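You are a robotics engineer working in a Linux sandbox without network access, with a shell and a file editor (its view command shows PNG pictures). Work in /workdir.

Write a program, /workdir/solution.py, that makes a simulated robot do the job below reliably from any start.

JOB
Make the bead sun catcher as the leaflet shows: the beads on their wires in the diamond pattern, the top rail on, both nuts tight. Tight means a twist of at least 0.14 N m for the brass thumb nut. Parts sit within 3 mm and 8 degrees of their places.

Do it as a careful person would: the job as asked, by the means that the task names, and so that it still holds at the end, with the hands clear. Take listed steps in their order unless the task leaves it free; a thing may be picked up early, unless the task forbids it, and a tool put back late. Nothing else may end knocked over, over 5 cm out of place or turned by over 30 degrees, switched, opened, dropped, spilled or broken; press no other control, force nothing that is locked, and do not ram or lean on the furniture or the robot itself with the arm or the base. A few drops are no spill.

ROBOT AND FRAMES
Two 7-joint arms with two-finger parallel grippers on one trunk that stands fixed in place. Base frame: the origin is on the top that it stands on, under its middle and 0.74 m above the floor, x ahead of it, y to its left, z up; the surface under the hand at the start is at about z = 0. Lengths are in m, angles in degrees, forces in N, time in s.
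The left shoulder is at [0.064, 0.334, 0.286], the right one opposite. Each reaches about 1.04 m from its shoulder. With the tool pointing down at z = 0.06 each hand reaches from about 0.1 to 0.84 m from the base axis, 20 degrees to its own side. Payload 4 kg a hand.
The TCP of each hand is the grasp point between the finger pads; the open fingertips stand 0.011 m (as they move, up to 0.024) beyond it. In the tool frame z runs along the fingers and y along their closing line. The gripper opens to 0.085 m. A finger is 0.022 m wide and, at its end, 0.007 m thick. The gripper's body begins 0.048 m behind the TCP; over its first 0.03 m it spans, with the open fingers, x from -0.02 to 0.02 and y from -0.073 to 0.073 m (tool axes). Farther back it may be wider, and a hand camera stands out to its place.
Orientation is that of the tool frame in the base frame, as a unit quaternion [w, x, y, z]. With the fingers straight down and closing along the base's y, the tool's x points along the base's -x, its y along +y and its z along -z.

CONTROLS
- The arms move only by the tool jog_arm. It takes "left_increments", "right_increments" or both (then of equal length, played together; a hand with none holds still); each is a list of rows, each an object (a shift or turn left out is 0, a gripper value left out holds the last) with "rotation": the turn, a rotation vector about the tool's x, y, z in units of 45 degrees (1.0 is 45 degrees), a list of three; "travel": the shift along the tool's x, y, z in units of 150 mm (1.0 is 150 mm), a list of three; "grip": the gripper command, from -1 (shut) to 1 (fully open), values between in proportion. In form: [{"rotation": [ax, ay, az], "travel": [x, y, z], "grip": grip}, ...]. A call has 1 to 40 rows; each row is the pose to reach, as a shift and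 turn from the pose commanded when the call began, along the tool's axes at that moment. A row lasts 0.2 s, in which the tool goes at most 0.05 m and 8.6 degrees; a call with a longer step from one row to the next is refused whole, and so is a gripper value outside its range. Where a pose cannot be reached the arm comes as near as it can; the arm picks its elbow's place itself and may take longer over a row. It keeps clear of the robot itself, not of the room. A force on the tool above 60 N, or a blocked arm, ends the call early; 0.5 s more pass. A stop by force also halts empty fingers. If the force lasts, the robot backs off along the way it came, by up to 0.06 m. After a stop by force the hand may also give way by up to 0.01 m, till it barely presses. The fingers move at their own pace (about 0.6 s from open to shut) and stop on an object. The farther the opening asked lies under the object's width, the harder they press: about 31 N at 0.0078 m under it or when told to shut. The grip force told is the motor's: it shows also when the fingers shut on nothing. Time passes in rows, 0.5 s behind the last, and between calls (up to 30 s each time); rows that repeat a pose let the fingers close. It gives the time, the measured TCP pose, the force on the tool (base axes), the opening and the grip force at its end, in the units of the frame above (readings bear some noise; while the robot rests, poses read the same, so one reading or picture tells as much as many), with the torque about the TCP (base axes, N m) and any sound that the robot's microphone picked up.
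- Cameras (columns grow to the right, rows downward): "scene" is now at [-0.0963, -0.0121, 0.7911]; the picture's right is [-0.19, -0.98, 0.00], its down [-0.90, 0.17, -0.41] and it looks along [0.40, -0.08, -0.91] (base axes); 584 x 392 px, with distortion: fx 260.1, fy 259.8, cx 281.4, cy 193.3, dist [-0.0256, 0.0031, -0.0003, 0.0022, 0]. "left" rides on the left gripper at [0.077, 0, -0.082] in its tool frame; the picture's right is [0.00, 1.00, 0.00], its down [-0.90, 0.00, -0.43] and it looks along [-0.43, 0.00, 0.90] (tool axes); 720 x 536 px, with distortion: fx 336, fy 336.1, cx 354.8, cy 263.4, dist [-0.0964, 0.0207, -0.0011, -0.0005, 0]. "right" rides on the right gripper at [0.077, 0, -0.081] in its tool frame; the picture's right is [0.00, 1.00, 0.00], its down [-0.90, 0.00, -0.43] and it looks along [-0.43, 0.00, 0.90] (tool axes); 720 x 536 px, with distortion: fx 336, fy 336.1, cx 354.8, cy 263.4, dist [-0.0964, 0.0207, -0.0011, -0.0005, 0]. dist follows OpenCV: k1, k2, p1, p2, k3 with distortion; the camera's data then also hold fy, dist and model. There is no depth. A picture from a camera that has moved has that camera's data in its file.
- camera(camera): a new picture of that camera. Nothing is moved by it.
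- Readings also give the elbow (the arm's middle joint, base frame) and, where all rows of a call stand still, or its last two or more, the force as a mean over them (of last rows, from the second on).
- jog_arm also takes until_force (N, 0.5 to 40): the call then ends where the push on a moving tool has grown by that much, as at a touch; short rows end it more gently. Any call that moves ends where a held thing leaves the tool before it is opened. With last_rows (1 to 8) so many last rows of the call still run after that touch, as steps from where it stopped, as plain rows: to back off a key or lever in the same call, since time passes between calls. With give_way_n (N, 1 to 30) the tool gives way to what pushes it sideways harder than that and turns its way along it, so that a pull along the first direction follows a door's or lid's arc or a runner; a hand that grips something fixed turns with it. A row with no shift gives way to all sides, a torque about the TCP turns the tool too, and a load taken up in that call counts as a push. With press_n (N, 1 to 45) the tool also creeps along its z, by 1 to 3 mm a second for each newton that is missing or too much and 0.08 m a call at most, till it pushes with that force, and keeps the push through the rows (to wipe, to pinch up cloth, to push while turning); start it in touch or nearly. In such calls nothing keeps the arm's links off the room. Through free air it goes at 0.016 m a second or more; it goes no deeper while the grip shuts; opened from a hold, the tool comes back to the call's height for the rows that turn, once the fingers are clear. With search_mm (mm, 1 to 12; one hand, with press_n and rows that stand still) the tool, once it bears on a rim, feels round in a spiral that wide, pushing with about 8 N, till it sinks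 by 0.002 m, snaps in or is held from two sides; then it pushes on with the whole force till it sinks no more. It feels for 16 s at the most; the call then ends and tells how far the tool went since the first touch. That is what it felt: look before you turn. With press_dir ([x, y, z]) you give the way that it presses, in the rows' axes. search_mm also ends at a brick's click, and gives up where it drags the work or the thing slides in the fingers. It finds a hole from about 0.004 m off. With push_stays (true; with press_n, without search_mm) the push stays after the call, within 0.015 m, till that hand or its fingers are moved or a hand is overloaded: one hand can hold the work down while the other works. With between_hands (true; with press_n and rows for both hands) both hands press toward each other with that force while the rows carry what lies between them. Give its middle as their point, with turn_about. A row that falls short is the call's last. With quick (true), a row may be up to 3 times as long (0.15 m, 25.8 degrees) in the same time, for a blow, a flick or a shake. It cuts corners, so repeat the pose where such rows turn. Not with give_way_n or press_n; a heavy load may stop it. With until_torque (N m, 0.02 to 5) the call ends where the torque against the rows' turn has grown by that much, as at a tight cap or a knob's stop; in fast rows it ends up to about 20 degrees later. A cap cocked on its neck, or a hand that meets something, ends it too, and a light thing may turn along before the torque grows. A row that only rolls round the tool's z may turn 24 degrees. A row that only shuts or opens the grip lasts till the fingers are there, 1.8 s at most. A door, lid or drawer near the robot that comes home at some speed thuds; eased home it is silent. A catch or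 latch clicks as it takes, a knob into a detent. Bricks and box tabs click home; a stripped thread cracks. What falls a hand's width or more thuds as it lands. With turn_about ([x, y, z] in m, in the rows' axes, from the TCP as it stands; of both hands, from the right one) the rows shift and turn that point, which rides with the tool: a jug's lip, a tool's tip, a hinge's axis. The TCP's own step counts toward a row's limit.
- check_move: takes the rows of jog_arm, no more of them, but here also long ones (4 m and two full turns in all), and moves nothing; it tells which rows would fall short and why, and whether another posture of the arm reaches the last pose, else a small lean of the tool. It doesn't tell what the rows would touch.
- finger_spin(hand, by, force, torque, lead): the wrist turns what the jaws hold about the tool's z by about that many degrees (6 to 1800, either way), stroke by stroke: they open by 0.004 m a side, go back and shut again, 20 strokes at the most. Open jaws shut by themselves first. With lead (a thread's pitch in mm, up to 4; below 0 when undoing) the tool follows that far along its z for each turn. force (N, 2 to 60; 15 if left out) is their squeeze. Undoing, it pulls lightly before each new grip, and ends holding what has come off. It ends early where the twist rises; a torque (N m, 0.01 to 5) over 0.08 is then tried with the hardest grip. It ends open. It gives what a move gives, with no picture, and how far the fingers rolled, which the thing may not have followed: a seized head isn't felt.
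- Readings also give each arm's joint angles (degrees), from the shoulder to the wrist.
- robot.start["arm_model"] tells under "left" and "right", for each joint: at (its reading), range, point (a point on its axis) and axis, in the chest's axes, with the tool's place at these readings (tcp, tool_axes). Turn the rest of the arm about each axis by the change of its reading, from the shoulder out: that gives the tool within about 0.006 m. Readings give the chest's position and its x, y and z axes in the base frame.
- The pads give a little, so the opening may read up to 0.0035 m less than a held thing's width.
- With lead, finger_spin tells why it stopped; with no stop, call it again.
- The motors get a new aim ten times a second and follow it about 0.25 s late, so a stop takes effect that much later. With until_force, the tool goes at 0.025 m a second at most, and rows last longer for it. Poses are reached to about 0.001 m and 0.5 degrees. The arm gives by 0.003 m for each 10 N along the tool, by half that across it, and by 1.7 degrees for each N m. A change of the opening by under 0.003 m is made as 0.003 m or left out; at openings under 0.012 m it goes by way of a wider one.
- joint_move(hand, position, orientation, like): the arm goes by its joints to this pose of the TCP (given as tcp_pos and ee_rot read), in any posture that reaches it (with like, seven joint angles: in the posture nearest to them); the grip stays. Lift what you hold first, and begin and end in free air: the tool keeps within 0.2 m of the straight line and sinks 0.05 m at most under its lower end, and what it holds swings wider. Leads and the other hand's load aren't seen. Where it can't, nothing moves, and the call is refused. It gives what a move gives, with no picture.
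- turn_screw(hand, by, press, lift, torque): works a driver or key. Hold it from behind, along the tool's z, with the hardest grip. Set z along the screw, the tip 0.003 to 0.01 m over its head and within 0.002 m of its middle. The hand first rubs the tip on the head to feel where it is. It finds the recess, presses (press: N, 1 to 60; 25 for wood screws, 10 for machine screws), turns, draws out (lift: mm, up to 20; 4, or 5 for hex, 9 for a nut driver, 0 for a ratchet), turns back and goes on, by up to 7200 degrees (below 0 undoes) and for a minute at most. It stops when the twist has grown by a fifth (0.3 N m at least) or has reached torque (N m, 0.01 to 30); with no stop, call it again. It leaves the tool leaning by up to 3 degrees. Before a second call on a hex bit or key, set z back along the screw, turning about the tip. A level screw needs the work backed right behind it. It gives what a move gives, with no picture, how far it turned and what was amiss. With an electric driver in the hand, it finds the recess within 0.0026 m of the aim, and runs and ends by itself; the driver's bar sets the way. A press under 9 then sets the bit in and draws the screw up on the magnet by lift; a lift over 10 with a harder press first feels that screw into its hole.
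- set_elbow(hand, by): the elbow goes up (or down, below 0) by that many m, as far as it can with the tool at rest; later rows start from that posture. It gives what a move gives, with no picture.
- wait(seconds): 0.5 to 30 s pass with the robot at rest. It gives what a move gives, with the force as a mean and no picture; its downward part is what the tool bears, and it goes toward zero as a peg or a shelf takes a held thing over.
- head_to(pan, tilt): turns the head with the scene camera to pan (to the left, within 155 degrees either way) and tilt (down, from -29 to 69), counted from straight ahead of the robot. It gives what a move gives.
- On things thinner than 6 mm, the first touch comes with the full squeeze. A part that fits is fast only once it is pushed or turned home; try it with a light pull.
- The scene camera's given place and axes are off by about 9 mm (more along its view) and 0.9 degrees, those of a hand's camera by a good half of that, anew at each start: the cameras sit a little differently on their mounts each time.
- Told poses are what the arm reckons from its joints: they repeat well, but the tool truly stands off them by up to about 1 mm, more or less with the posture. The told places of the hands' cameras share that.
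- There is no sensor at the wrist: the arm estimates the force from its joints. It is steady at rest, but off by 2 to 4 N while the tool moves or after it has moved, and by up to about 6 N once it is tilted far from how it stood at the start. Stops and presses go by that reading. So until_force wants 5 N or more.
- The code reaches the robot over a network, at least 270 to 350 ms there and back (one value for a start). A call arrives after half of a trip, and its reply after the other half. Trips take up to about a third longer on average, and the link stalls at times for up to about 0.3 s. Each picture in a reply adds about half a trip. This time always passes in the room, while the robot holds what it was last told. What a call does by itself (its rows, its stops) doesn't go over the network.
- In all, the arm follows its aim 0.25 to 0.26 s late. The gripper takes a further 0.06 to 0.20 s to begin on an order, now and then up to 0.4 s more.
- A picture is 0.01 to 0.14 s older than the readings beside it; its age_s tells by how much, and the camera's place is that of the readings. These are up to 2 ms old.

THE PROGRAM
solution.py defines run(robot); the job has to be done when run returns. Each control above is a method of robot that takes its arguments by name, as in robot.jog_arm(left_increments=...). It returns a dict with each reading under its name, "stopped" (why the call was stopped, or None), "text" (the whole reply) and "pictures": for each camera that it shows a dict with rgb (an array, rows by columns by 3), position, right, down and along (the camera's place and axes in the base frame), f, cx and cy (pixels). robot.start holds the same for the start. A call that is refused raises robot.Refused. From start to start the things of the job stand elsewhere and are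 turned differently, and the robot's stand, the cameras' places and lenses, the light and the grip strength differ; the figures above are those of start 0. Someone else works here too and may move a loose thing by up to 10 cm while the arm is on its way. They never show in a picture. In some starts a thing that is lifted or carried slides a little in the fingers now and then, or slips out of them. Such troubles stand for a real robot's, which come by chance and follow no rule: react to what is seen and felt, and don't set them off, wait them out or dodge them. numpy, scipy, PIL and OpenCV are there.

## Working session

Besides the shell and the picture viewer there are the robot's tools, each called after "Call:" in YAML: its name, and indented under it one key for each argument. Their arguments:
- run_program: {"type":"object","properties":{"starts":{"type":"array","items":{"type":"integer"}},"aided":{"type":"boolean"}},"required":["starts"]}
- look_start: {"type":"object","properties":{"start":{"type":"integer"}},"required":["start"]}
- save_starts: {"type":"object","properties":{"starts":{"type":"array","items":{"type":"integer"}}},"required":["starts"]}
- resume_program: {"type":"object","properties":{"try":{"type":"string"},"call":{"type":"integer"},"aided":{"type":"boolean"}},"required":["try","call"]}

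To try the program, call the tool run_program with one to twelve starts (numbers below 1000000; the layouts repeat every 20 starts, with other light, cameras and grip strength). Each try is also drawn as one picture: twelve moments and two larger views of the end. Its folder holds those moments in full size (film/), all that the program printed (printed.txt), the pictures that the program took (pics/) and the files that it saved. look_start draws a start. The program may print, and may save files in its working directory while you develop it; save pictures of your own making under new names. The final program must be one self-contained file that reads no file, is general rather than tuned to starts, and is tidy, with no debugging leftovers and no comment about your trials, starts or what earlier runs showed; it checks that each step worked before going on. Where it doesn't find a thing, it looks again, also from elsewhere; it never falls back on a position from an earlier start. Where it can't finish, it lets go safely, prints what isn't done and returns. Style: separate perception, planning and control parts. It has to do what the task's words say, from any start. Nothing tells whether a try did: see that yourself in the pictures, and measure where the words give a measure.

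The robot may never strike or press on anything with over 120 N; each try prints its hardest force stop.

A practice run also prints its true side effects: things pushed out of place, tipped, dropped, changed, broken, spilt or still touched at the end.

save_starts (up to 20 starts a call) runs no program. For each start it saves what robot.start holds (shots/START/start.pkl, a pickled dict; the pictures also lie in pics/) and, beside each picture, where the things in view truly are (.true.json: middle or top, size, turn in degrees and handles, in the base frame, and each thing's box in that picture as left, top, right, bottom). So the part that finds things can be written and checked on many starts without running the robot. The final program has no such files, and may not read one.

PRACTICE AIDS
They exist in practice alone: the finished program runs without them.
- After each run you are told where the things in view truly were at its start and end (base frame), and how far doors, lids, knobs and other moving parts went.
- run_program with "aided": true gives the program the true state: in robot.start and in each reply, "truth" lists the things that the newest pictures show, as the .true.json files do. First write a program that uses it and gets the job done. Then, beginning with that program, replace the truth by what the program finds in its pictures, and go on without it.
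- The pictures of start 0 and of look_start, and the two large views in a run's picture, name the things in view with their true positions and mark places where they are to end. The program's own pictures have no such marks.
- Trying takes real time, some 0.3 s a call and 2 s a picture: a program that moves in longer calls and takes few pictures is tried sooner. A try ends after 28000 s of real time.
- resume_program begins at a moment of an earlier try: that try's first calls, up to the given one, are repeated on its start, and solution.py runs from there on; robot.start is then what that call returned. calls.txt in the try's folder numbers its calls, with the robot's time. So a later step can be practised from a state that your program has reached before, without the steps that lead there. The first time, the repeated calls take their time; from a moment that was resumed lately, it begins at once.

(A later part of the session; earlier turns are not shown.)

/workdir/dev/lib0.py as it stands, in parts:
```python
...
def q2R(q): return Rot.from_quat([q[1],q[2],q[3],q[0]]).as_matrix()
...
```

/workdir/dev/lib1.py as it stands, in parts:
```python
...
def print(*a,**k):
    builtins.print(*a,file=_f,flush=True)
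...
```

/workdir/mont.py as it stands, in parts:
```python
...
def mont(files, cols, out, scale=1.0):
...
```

View /workdir/v/a.png

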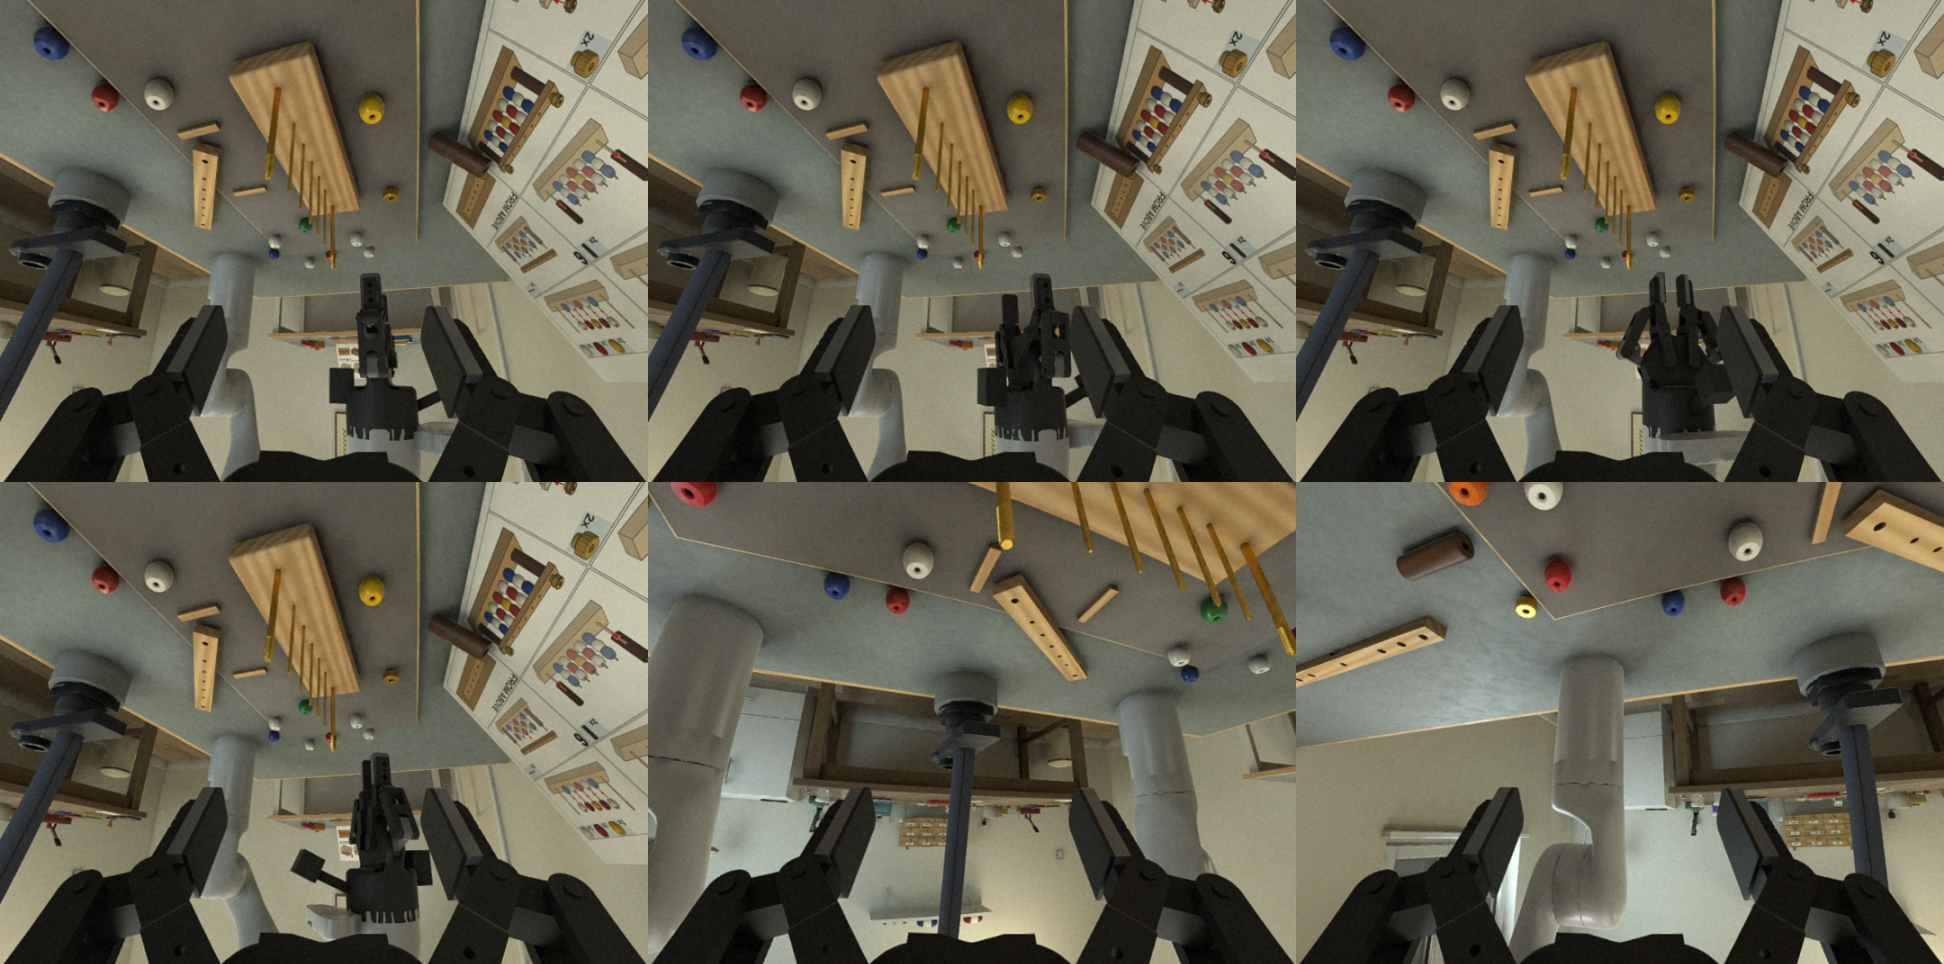

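```bash
cd /workdir && ls && ls dev data && cat dev/lib0.py dev/kin0.py dev/lib1.py dev/ortho.py mont.py
```

```text
data
dev
mont.py
pics
runs
shots
solution.py
start0
v
data:
s0.pkl
s1.pkl
s10.pkl
s11.pkl
s12.pkl
s13.pkl
s14.pkl
s15.pkl
s16.pkl
s17.pkl
s18.pkl
s19.pkl
s2.pkl
s3.pkl
s4.pkl
s5.pkl
s6.pkl
s7.pkl
s8.pkl
s9.pkl

dev:
__pycache__
kin0.py
lib0.py
lib1.py
ortho.py
import numpy as np, time, os, pickle
from scipy.spatial.transform import Rotation as Rot
def q2R(q): return Rot.from_quat([q[1],q[2],q[3],q[0]]).as_matrix()
def R2q(R):
    x,y,z,w=Rot.from_matrix(R).as_quat(); return [float(w),float(x),float(y),float(z)]
def ori(yaw,tilt=0):
    # yaw: direction of tool x (camera side); tilt>0: camera side rises
    c,s=np.cos(np.radians(yaw)),np.sin(np.radians(yaw))
    R=np.array([[c,s,0],[s,-c,0],[0,0,-1.]])
    return R@Rot.from_euler('y',tilt,degrees=True).as_matrix()
class B:
    def __init__(s,robot):
        s.r=robot; s.last=robot.start; s.log=[]
        s.cmd={h:(np.array(s.last[h+'_tcp_pos']),q2R(s.last[h+'_ee_rot'])) for h in('left','right')}
    def pose(s,h): return np.array(s.last[h+'_tcp_pos']),q2R(s.last[h+'_ee_rot'])
    def rows(s,h,p,R,step=0.04,astep=8,grip=None):
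        p0,R0=s.cmd[h]
        d=R0.T@(np.array(p)-p0); w=Rot.from_matrix(R0.T@R).as_rotvec()
        n=int(max(1,np.ceil(np.linalg.norm(d)/step),np.ceil(np.degrees(np.linalg.norm(w))/astep)))
        rows=[{'travel':(d*k/n/0.15).tolist(),'rotation':(np.degrees(w)*k/n/45).tolist()} for k in range(1,n+1)]
        if grip is not None:
            for r in rows:r['grip']=grip
        return rows
    def go(s,h,p,R,step=0.04,astep=8,grip=None,hold=1,**k):
        rows=s.rows(h,p,R,step,astep,grip); rows+= [rows[-1]]*hold
        t=time.time()
        s.last=s.r.jog_arm(**{h+'_increments':rows},**k)
        s.cmd[h]=(np.array(p,float),R)
        pp,RR=s.pose(h)
        print('go',h,np.round(p,4),'err',np.round((pp-p)*1000,1),round(np.degrees(Rot.from_matrix(R.T@RR).magnitude()),2),'stop',s.last['stopped'],'J',s.last[h+'_joint angles'],'F',s.last[h+'_wrist_force'],'op',s.last[h+'_opening'],'clk',s.last['clock'],'pics',list(s.last.get('pictures',{})),'rt %.1f'%(time.time()-t))
        if s.last['stopped']: s.cmd[h]=(pp,RR)
        return s.last
    def jm(s,h,p,R,**k):
        t=time.time()
        s.last=s.r.joint_move(hand=h,position=[float(a) for a in p],orientation=R2q(R),**k)
        s.cmd[h]=(np.array(p,float),R)
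        pp,RR=s.pose(h)
        print('jm',h,np.round(p,4),'err',np.round((pp-p)*1000,1),round(np.degrees(Rot.from_matrix(R.T@RR).magnitude()),2),'stop',s.last['stopped'],'J',s.last[h+'_joint angles'],'clk',s.last['clock'],'rt %.1f'%(time.time()-t))
        return s.last
    def pic(s,c):
        t=time.time()
        r=s.r.camera(camera=c); s.log.append((c,r)); print('pic',c,r.get('clock'),'rt %.1f'%(time.time()-t)); return r
import numpy as np
from scipy.spatial.transform import Rotation as Rot
class Kin:
    def __init__(s,model,chest):
        at=np.radians(model['at']); P=np.array(model['point'])+chest; A=np.array(model['axis'])
        s.lim=np.array(model['range'])
        s.shoulder=P[1]; s.l1=np.linalg.norm(P[3]-P[1]); s.l2=np.linalg.norm(P[5]-P[3]); s.l3=np.linalg.norm(np.array(model['tcp'])+chest-P[5])
        R=np.eye(3); ax=[]
        for a,q in zip(A,at):
            ax.append(R.T@a); R=Rot.from_rotvec(a*q).as_matrix()@R
        s.ax=np.array(ax); s.R0=R.T@np.array(model['tool_axes']).T
        s.sign=np.round(s.ax[:,1]+s.ax[:,2])
    def ik(s,p,R,psi):
        psi=np.radians(np.atleast_1d(psi)); w=p-s.l3*R[:,2]; d=w-s.shoulder; L=np.linalg.norm(d); u=d/L
        a=(s.l1**2-s.l2**2+L*L)/(2*L)
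        if abs(a)>=s.l1: return None
        up=np.array([0,0,1.])-u[2]*u; up/=np.linalg.norm(up); side=np.cross(up,u)
        n=np.cos(psi)[:,None]*up+np.sin(psi)[:,None]*side
        e=a*u+np.sqrt(s.l1**2-a*a)*n
        z1=e/s.l1; z2=(d-e)/s.l2; y=np.cross(z1,z2); q4=np.arccos((z1*z2).sum(1)); y/=np.linalg.norm(y,axis=1)[:,None]
        R3=np.stack([np.cross(y,z1),y,z1],2); R4=np.stack([np.cross(y,z2),y,z2],2)
        q=np.c_[Rot.from_matrix(R3).as_euler('ZYZ'),q4,Rot.from_matrix(R4.transpose(0,2,1)@R@s.R0.T).as_euler('ZYZ')]
        return np.degrees(q)*s.sign, e+s.shoulder
import sys; sys.path.insert(0,'/workdir/dev')
from lib0 import *
from kin0 import Kin
import builtins
_f=open('log.txt','a')
def print(*a,**k):
    builtins.print(*a,file=_f,flush=True)
class D:
    """poses as (x,y,z,yaw,tilt), yaw unwrapped"""
    def __init__(s,robot):
        s.r=robot; s.last=robot.start; s.log=[]; s.cur={}
        s.k={h:Kin(robot.start['arm_model'][h],np.array(robot.start['chest position'])) for h in('left','right')}
        for h in s.k:
            s.cur[h]=np.r_[s.last[h+'_tcp_pos'],180,0]
        s.R0={h:q2R(s.last[h+'_ee_rot']) for h in s.k}
    def rows(s,h,t,n,grip=None):
        c=s.cur[h]; R0=s.R0.get(h,None)
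        if R0 is None: R0=ori(*c[3:])
        out=[]
        for k in range(1,n+1):
            u=c+(t-c)*k/n
            out.append({'travel':(R0.T@(u[:3]-c[:3])/0.15).tolist(),'rotation':(Rot.from_matrix(R0.T@ori(*u[3:])).as_rotvec(degrees=True)/45).tolist()})
            if grip is not None: out[-1]['grip']=grip
        return out
    def go(s,hold=1,step=0.045,grip=None,**kw):
        T={h:np.array(kw.pop(h),float) for h in('left','right') if h in kw}
        n=max(int(max(1,np.ceil(np.linalg.norm(t[:3]-s.cur[h][:3])/step),np.ceil(np.linalg.norm(t[3:]-s.cur[h][3:])/8.3))) for h,t in T.items())
        a={}
        for h,t in T.items():
            r=s.rows(h,t,n,grip); a[h+'_increments']=r+[r[-1]]*hold
        t0=time.time(); s.last=s.r.jog_arm(**a,**kw)
        for h,t in T.items():
            s.cur[h]=t; s.R0.pop(h,None); s.show(h,t0)
            if s.last['stopped']: s.cur[h]=np.r_[s.last[h+'_tcp_pos'],t[3:]]
        return s.last
    def show(s,h,t0):
        t=s.cur[h]; L=s.last
        print(h,t.round(4).tolist(),'err',np.round((L[h+'_tcp_pos']-t[:3])*1000,1),round(np.degrees(Rot.from_matrix(ori(*t[3:]).T@q2R(L[h+'_ee_rot'])).magnitude()),2),'stop',L['stopped'],'J',L[h+'_joint angles'],'F',L[h+'_wrist_force'],'op',L[h+'_opening'],L[h+'_gripper_force'],'clk',L['clock'],'rt %.1f'%(time.time()-t0),flush=True)
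        extra=[l for l in L['text'].split('\n') if not l.startswith(('clock','left_','right_','chest','head')) and 'joints allow' not in l]
        if extra: print('   ',extra)
    def jm(s,h,t):
        t=np.array(t,float); R=ori(*t[3:]); q,e=s.k[h].ik(t[:3],R,10 if h=='left' else -10); t0=time.time()
        s.last=s.r.joint_move(hand=h,position=t[:3].tolist(),orientation=R2q(R),like=q[0].tolist())
        s.cur[h]=t; s.R0.pop(h,None); print('jm like',q[0].round(0)); s.show(h,t0)
    def pic(s,c,tag=''):
        r=s.r.camera(camera=c); s.log.append(dict(cam=c,tag=tag,pic=r['pictures'][c],truth=r.get('truth'),read={k:v for k,v in s.last.items() if k not in('pictures','truth')})); return r
    def home(s):
        s.go(left=[0.42,0.22,0.30,180,0],right=[0.42,-0.22,0.30,180,0])
        for h,g in(('left',1),('right',-1)):
            try: s.jm(h,[0.42,g*0.22,0.28,-g*90,0])
            except s.r.Refused as e: print('REFUSED',h,e); raise
import numpy as np, cv2
def proj(p,X):
    d=X-p['position']; c=np.stack([d@p['right'],d@p['down'],d@p['along']],-1)
    z=np.maximum(c[...,2],1e-3); x=c[...,0]/z; y=c[...,1]/z; r2=np.minimum(x*x+y*y,4); k1,k2,p1,p2,k3=p['dist']
    f=1+k1*r2+k2*r2*r2
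    return np.stack([(x*f+2*p1*x*y+p2*(r2+2*x*x))*p['f']+p['cx'],(y*f+p1*(r2+2*y*y)+2*p2*x*y)*p['fy']+p['cy']],-1),c
def mosaic(L,z=0.02,res=0.001):
    xs=np.arange(0.58,0.04,-res); ys=np.arange(0.56,-0.50,-res)
    X=np.stack(np.broadcast_arrays(xs[:,None],ys[None,:],z),-1)
    out=np.zeros(X.shape,np.uint8); best=np.full(X.shape[:2],-9.)
    for l in L:
        if l['cam']=='scene': continue
        p=l['pic']; uv,c=proj(p,X); d=X-p['position']; n=np.linalg.norm(d,axis=-1)
        ok=(uv[...,0]>0)&(uv[...,0]<719)&(uv[...,1]>0)&((uv[...,1]<310)|((abs(uv[...,0]-355)<95)&(uv[...,1]<480)))
        sc=np.where(ok,-d[...,2]/n-n,-9)
        im=cv2.remap(p['rgb'],uv[...,0].astype('f'),uv[...,1].astype('f'),cv2.INTER_LINEAR)
        m=sc>best; out[m]=im[m]; best[m]=sc[m]
    return out
import sys, cv2, numpy as np
def mont(files, cols, out, scale=1.0):
    ims=[cv2.imread(f) if isinstance(f,str) else f for f in files]
    ims=[cv2.resize(i,None,fx=scale,fy=scale,interpolation=cv2.INTER_CUBIC if scale>1 else cv2.INTER_AREA) for i in ims]
    h=max(i.shape[0] for i in ims); w=max(i.shape[1] for i in ims)
    rows=(len(ims)+cols-1)//cols
    M=np.zeros((rows*h,cols*w,3),np.uint8)
    for k,i in enumerate(ims):
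        M[(k//cols)*h:(k//cols)*h+i.shape[0],(k%cols)*w:(k%cols)*w+i.shape[1]]=i
    cv2.imwrite(out,M)
if __name__=='__main__':
    mont(sys.argv[4:],int(sys.argv[2]),sys.argv[1],float(sys.argv[3]))
```

View /workdir/start0/pics/000_scene.png

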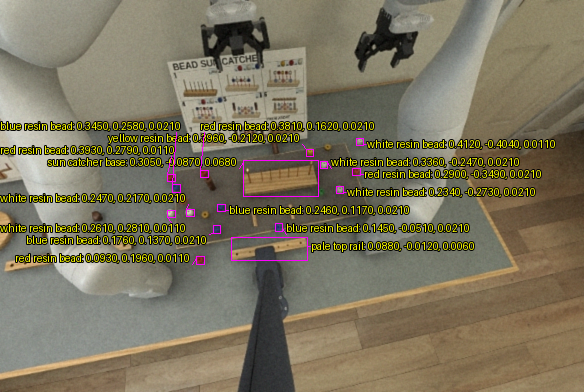

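```bash
cd /workdir && cat > dev/show.py <<'E'
import sys,pickle,cv2,numpy as np
sys.path.insert(0,'/workdir')
from mont import mont
s=int(sys.argv[1]); L=pickle.load(open(f'/workdir/data/s{s}.pkl','rb'))
print([(i,l['cam'],l['tag']) for i,l in enumerate(L)])
idx=[int(a) for a in sys.argv[2].split(',')]
mont([L[i]['pic']['rgb'][...,::-1].copy() for i in idx],2,'/workdir/v/a.png',float(sys.argv[3]) if len(sys.argv)>3 else 1)
E
python dev/show.py 3 1,2,3,4; python -c "
import pickle
L=pickle.load(open('data/s3.pkl','rb'))
for t in L[3]['truth']: print(t)
print({k:v for k,v in L[3]['pic'].items() if k!='rgb'})
"
```

```text
[(0, 'scene', ''), (1, 'left', 'A'), (2, 'right', 'A'), (3, 'left', 'B'), (4, 'right', 'B'), (5, 'left', 'D'), (6, 'right', 'D'), (7, 'left', 'F'), (8, 'right', 'F'), (9, 'left', 'C'), (10, 'right', 'C')]
{'name': 'sun catcher base', 'centre': [0.35, 0.007, 0.068], 'size': [0.24, 0.072, 0.116], 'yaw': -90.0, 'tilt': 0, 'foot_top_z': [0.01, 0.126]}
{'name': 'blue resin bead', 'centre': [0.225, -0.345, 0.011], 'size': [0.024, 0.024, 0.022], 'yaw': -88.0, 'tilt': 0, 'foot_top_z': [0.0, 0.022]}
{'name': 'white resin bead', 'centre': [0.243, 0.226, 0.021], 'size': [0.024, 0.024, 0.022], 'yaw': 85.0, 'tilt': 0, 'foot_top_z': [0.01, 0.032]}
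{'name': 'red resin bead', 'centre': [0.36, -0.302, 0.021], 'size': [0.024, 0.024, 0.022], 'yaw': 124.0, 'tilt': 0, 'foot_top_z': [0.01, 0.032]}
{'name': 'white resin bead', 'centre': [0.326, 0.236, 0.021], 'size': [0.024, 0.024, 0.022], 'yaw': 134.0, 'tilt': 0, 'foot_top_z': [0.01, 0.032]}
{'name': 'blue resin bead', 'centre': [0.289, 0.189, 0.021], 'size': [0.024, 0.024, 0.022], 'yaw': 92.0, 'tilt': 0, 'foot_top_z': [0.01, 0.032]}
{'name': 'white resin bead', 'centre': [0.285, -0.086, 0.021], 'size': [0.024, 0.024, 0.022], 'yaw': -55.0, 'tilt': 0, 'foot_top_z': [0.01, 0.032]}
{'name': 'red resin bead', 'centre': [0.176, 0.248, 0.011], 'size': [0.024, 0.024, 0.022], 'yaw': -59.0, 'tilt': 0, 'foot_top_z': [0.0, 0.022]}
{'name': 'yellow resin bead', 'centre': [0.414, 0.032, 0.021], 'size': [0.024, 0.024, 0.022], 'yaw': -63.0, 'tilt': 0, 'foot_top_z': [0.01, 0.032]}
{'name': 'red resin bead', 'centre': [0.462, 0.177, 0.021], 'size': [0.024, 0.024, 0.022], 'yaw': 100.0, 'tilt': 0, 'foot_top_z': [0.01, 0.032]}
{'name': 'white resin bead', 'centre': [0.449, -0.128, 0.021], 'size': [0.024, 0.024, 0.022], 'yaw': -19.0, 'tilt': 0, 'foot_top_z': [0.01, 0.032]}
{'name': 'blue resin bead', 'centre': [0.418, 0.21, 0.021], 'size': [0.024, 0.024, 0.022], 'yaw': -71.0, 'tilt': 0, 'foot_top_z': [0.01, 0.032]}
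{'name': 'white resin bead', 'centre': [0.141, -0.265, 0.011], 'size': [0.024, 0.024, 0.022], 'yaw': -76.0, 'tilt': 180, 'foot_top_z': [0.0, 0.022]}
{'name': 'red resin bead', 'centre': [0.158, 0.158, 0.012], 'size': [0.024, 0.024, 0.022], 'yaw': 160.0, 'tilt': 90, 'foot_top_z': [-0.003, 0.027]}
{'name': 'white resin bead', 'centre': [0.311, -0.284, 0.021], 'size': [0.024, 0.024, 0.022], 'yaw': 17.0, 'tilt': 0, 'foot_top_z': [0.01, 0.032]}
{'name': 'blue resin bead', 'centre': [0.33, 0.159, 0.021], 'size': [0.024, 0.024, 0.022], 'yaw': 84.0, 'tilt': 0, 'foot_top_z': [0.01, 0.032]}
{'position': array([0.4768, 0.1989, 0.3212]), 'right': array([ 0.0012, -1.    , -0.0053]), 'down': array([-0.9012, -0.0034,  0.4334]), 'along': array([-0.4334,  0.0042, -0.9012]), 'f': 336.0, 'cx': 354.8, 'cy': 263.4, 'fy': 336.1, 'dist': array([-0.0964,  0.0207, -0.0011, -0.0005,  0.    ]), 'model': 'radial', 'age_s': 0.039}
```

View /workdir/v/a.png

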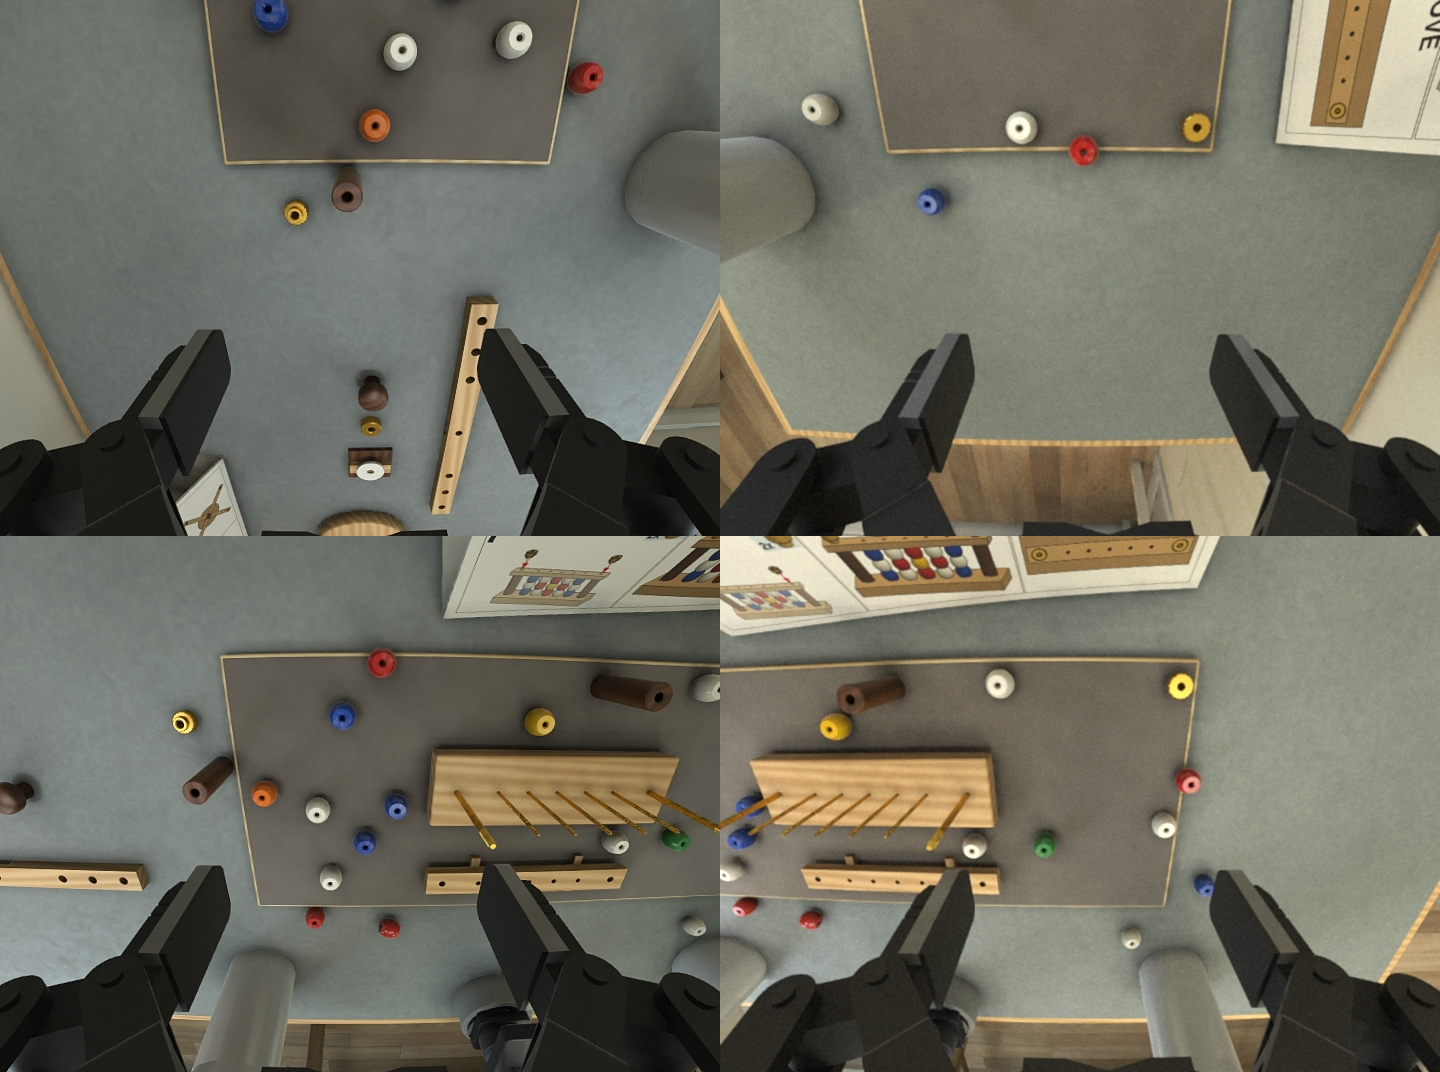

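```bash
cd /workdir && python - <<'E'
import pickle,cv2,numpy as np,sys
from mont import mont
sys.path.insert(0,'dev')
from ortho import proj
# enlarged crops of beads, nuts
L=pickle.load(open('data/s3.pkl','rb'))
def crop(i,u,v,r=30): return cv2.resize(L[i]['pic']['rgb'][max(v-r,0):v+r,max(u-r,0):u+r,::-1].copy(),None,fx=5,fy=5,interpolation=cv2.INTER_CUBIC)
mont([crop(1,513,40),crop(1,586,77),crop(1,296,212),crop(1,347,190),crop(2,100,109),crop(2,476,128),crop(3,183,186),crop(3,540,186),crop(3,388,392),crop(1,371,427)],5,'v/a.png')
E
ls runs runs/007_start7/pics
```

```text
runs:
002_start7
003_start7
004_start0
004_start11
004_start15
004_start9
005_start0
005_start1
005_start10
005_start11
005_start2
005_start3
005_start4
005_start5
005_start6
005_start7
005_start8
005_start9
006_start12
006_start13
006_start14
006_start15
006_start16
006_start17
006_start18
006_start19
007_start7

runs/007_start7/pics:
000_left.json
000_left.png
000_right.json
000_right.png
000_scene.json
000_scene.png
010_left.json
010_left.png
012_left.json
012_left.png
015_left.json
015_left.png
017_left.json
017_left.png
021_left.json
021_left.png
023_left.json
023_left.png
```

View /workdir/v/a.png

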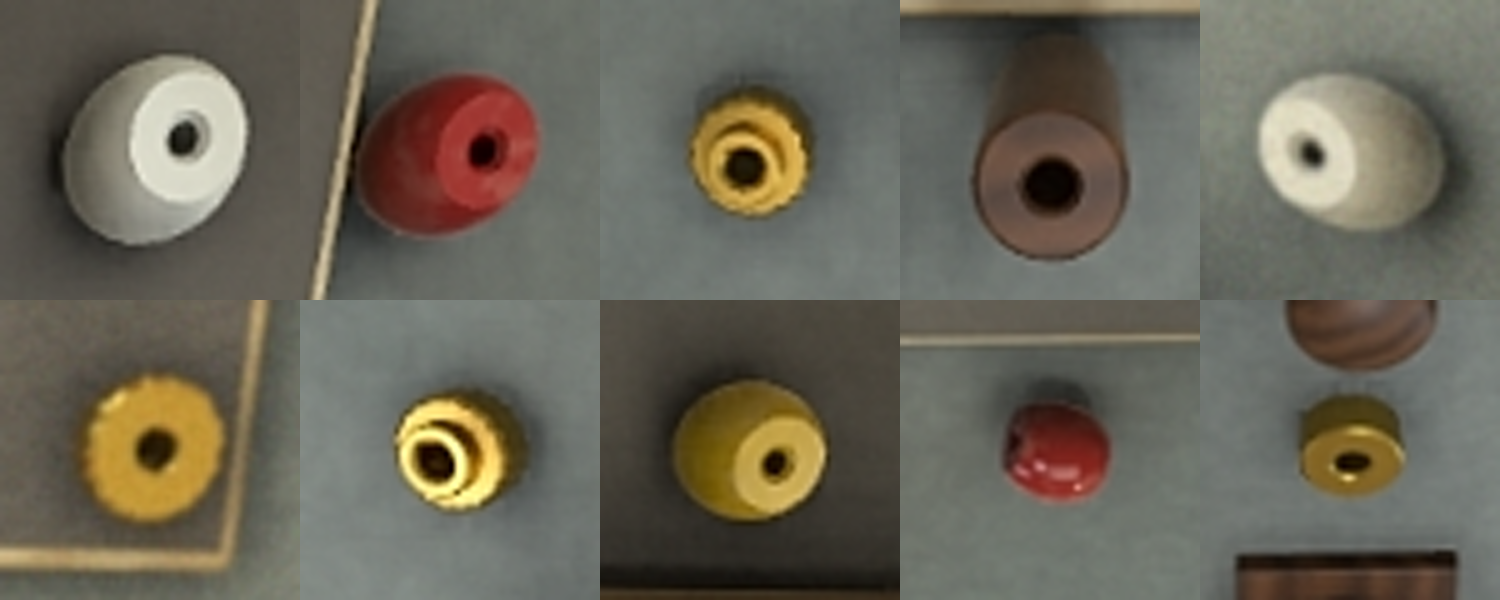

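```bash
cd /workdir && cat > dev/geo.py <<'E'
import itertools

import cv2
import numpy as np
from scipy.optimize import least_squares
from scipy.spatial import ConvexHull
from scipy.spatial.transform import Rotation

# ======================================================================================
# Geometry
# ======================================================================================

UP = np.array([0.0, 0.0, 1.0])


def unit(v):
    return v / np.linalg.norm(v, axis=-1, keepdims=True)


def turn(vector, degrees=1.0):
    """Rotation matrix about a vector, by its length times the given degrees."""
    return cv2.Rodrigues(np.radians(degrees) * np.asarray(vector, float))[0]


def angle_between(a, b):
    return np.degrees(np.arccos(np.clip(unit(a) @ unit(b), -1, 1)))


def heading(v):
    return np.degrees(np.arctan2(v[1], v[0]))


def level(degrees):
    """Horizontal unit vector with the given heading."""
    return np.array([np.cos(np.radians(degrees)), np.sin(np.radians(degrees)), 0.0])


def wrap(degrees):
    return (degrees + 180) % 360 - 180


class Pose:
    """A rigid motion: the place p and the axes R (columns) of a frame."""

    def __init__(self, p=(0, 0, 0), R=None):
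        self.p = np.array(p, float)
        self.R = np.eye(3) if R is None else R

    def __call__(self, points):
        return np.asarray(points) @ self.R.T + self.p

    def __matmul__(self, other):
        return Pose(self(other.p), self.R @ other.R)

    def inverse(self):
        return Pose(-self.R.T @ self.p, self.R.T)

    def shifted(self, shift):
        return Pose(self.p + shift, self.R)

    @property
    def axis(self):
        return self.R[:, 2]


def along(place, axis):
    """Pose of a round thing whose z lies along the axis."""
    z = unit(np.asarray(axis, float))
    y = unit(np.cross(z, [1, 0, 0] if abs(z[2]) > 0.7 else -UP))
    return Pose(place, np.stack([np.cross(y, z), y, z], 1))


def ring(radius, z, count=24, x=0.0):
    a = np.arange(count) * 2 * np.pi / count
    return np.stack([x + radius * np.cos(a), radius * np.sin(a), np.full(count, z)], 1)


class Convex:
    """A convex body, kept as its corners and as its faces' planes."""

    def __init__(self, points):
        self.points = np.asarray(points, float)
        self.hull = ConvexHull(self.points)
        self.planes = np.unique(self.hull.equations.round(6), axis=0)
        self.middle = (self.points.min(0) + self.points.max(0)) / 2
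        self.radius = np.linalg.norm(self.points - self.middle, axis=1).max()

    def distance(self, points):
        """How far the points lie outside the body, at the least."""
        return (points @ self.planes[:, :3].T + self.planes[:, 3]).max(1)

    def hides(self, eye, points, margin):
        """Which points lie behind the body, grown by the margin, as seen from the eye."""
        rays = points - eye
        to_middle = self.middle - eye
        aside = np.linalg.norm(np.cross(unit(rays), to_middle), axis=1)
        near = aside < self.radius + margin
        if near.any():
            rate = rays[near] @ self.planes[:, :3].T
            gap = margin - (self.planes[:, :3] @ eye + self.planes[:, 3])
            when = gap / np.where(np.abs(rate) < 1e-12, 1e-12, rate)
            enter = np.where(rate < 0, when, 0).max(1)
            near[near] = enter < np.where(rate >= 0, when, 1).min(1).clip(max=1)
        return near

    def surface(self, spacing):
        """Points spread over the body's surface."""
        points = []
        for corners in self.points[self.hull.simplices]:
            n = int(np.linalg.norm(corners - np.roll(corners, 1, 0), axis=1).max() / spacing) + 1
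            i, j = np.tril_indices(n + 1)
            points.append(np.stack([n - i, i - j, j], 1) @ corners / n)
        points = np.vstack(points)
        return points[np.unique(np.round(points / spacing), axis=0, return_index=True)[1]]


def box(xs, ys, zs):
    return Convex(list(itertools.product(xs, ys, zs)))


def lathe(profile, count=24, x=0.0):
    """A round body from (z, radius) pairs."""
    return Convex(np.vstack([ring(radius, z, count, x) for z, radius in profile]))
E
python - <<'E'
import pickle,sys,numpy as np
sys.path.insert(0,'/workdir/dev')
from lib0 import q2R
from scipy.spatial.transform import Rotation as Rot
for s in (0,1,2,3):
    S=pickle.load(open(f'/workdir/shots/{s}/start.pkl','rb'))
    for h in('left','right'):
        p=S['pictures'][h]; R=q2R(S[h+'_ee_rot']); Rc=np.stack([p['right'],p['down'],p['along']],1)
        print(s,h,(R.T@(p['position']-S[h+'_tcp_pos'])*1000).round(2),Rot.from_matrix(R.T@Rc).as_euler('YXZ',degrees=True).round(2),p['f'],p['fy'],p['cx'],p['cy'],p['dist'])
print(S.keys()); print(S['arm_model']['left'])
L=pickle.load(open('/workdir/data/s3.pkl','rb'))
for l in L[1:]:
    h=l['cam'];p=l['pic'];S=l['read']; R=q2R(S[h+'_ee_rot']); Rc=np.stack([p['right'],p['down'],p['along']],1)
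    print(h,(R.T@(p['position']-S[h+'_tcp_pos'])*1000).round(2),Rot.from_matrix(R.T@Rc).as_euler('YXZ',degrees=True).round(2),p['age_s'])
E
cd /workdir; python - <<'E'
from mont import mont
mont(['runs/007_start7/pics/%03d_left.png'%i for i in (10,12,15,17)],2,'v/a.png',1)
E
```

```text
0 left [ 77.4   -0.55 -81.8 ] [-2.544e+01 -4.000e-02  9.014e+01] 336.0 336.1 354.8 263.4 [-0.0964  0.0207 -0.0011 -0.0005  0.    ]
0 right [ 77.1   -1.16 -82.  ] [-25.52  -0.11  90.11] 336.0 336.1 354.8 263.4 [-0.0964  0.0207 -0.0011 -0.0005  0.    ]
1 left [ 75.84   0.45 -81.75] [-2.546e+01  6.000e-02  8.991e+01] 336.0 336.1 354.8 263.4 [-0.0964  0.0207 -0.0011 -0.0005  0.    ]
1 right [ 75.83   1.05 -82.15] [-2.546e+01  5.000e-02  8.998e+01] 336.0 336.1 354.8 263.4 [-0.0964  0.0207 -0.0011 -0.0005  0.    ]
2 left [ 77.3   0.9 -81.6] [-2.555e+01  1.000e-02  9.004e+01] 336.0 336.1 354.8 263.4 [-0.0964  0.0207 -0.0011 -0.0005  0.    ]
2 right [ 78.4   0.7 -82. ] [-25.57   0.    90.07] 336.0 336.1 354.8 263.4 [-0.0964  0.0207 -0.0011 -0.0005  0.    ]
3 left [ 77.17  -0.85 -81.85] [-25.41  -0.09  90.  ] 336.0 336.1 354.8 263.4 [-0.0964  0.0207 -0.0011 -0.0005  0.    ]
3 right [ 77.   -1.6 -82.1] [-2.547e+01 -7.000e-02  9.000e+01] 336.0 336.1 354.8 263.4 [-0.0964  0.0207 -0.0011 -0.0005  0.    ]
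dict_keys(['stopped', 'text', 'clock', 'left_tcp_pos', 'left_ee_rot', 'left_wrist_force', 'left_torque', 'left_opening', 'left_gripper_force', 'left_joint angles', 'left_elbow', 'right_tcp_pos', 'right_ee_rot', 'right_wrist_force', 'right_torque', 'right_opening', 'right_gripper_force', 'right_joint angles', 'right_elbow', 'chest position', 'chest axes', 'head pan, tilt', 'pictures', 'arm_model'])
{'at': [4.3, 21.51, -32.57, 89.97, 11.9, 72.13, 141.17], 'range': [[-175.0, 175.0], [-126.0, 126.0], [-175.0, 175.0], [2.0, 145.0], [-175.0, 175.0], [-117.0, 117.0], [-175.0, 175.0]], 'point': [[0.06, 0.33, -0.1283], [0.0604, 0.3354, 0.0], [0.1378, 0.3359, 0.1958], [0.2111, 0.325, 0.3928], [0.3621, 0.1958, 0.3297], [0.4406, 0.1326, 0.2971], [0.4401, 0.1324, 0.1296]], 'axis': [[0.0, 0.0, -1.0], [0.0749, 0.9972, 0.0], [0.3656, -0.0275, 0.9304], [0.5625, 0.8029, -0.1973], [0.7418, -0.5955, -0.3084], [0.6257, 0.78, -0.0013], [-0.0021, 0.0001, -1.0]], 'slides': [False, False, False, False, False, False, False], 'tcp': [0.4398, 0.1325, -0.0124], 'tool_axes': [[-1.0, -0.0017, 0.0021], [-0.0017, 1.0, 0.0001], [-0.0021, 0.0001, -1.0]]}
left [ 77.75  -0.1  -81.57] [-25.63  -0.16  89.96] 0.018
right [ 74.9    0.09 -82.3 ] [-25.41   0.    89.85] 0.022
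left [ 76.73   0.83 -81.76] [-2.557e+01  9.000e-02  9.001e+01] 0.039
right [ 77.06   1.85 -82.35] [-25.58   0.1   89.97] 0.023
left [ 77.12   0.94 -81.42] [-2.559e+01  8.000e-02  8.986e+01] 0.046
right [ 77.23   1.08 -82.29] [-2.553e+01  1.000e-02  8.993e+01] 0.013
left [ 78.     0.11 -81.46] [-25.59  -0.14  89.99] 0.038
right [ 75.84   0.35 -82.47] [-25.43   0.13  89.97] 0.032
left [ 77.13  -0.98 -81.49] [-25.46  -0.16  89.94] 0.029
right [ 76.9   -1.59 -82.1 ] [-2.544e+01 -1.000e-02  9.001e+01] 0.043
```

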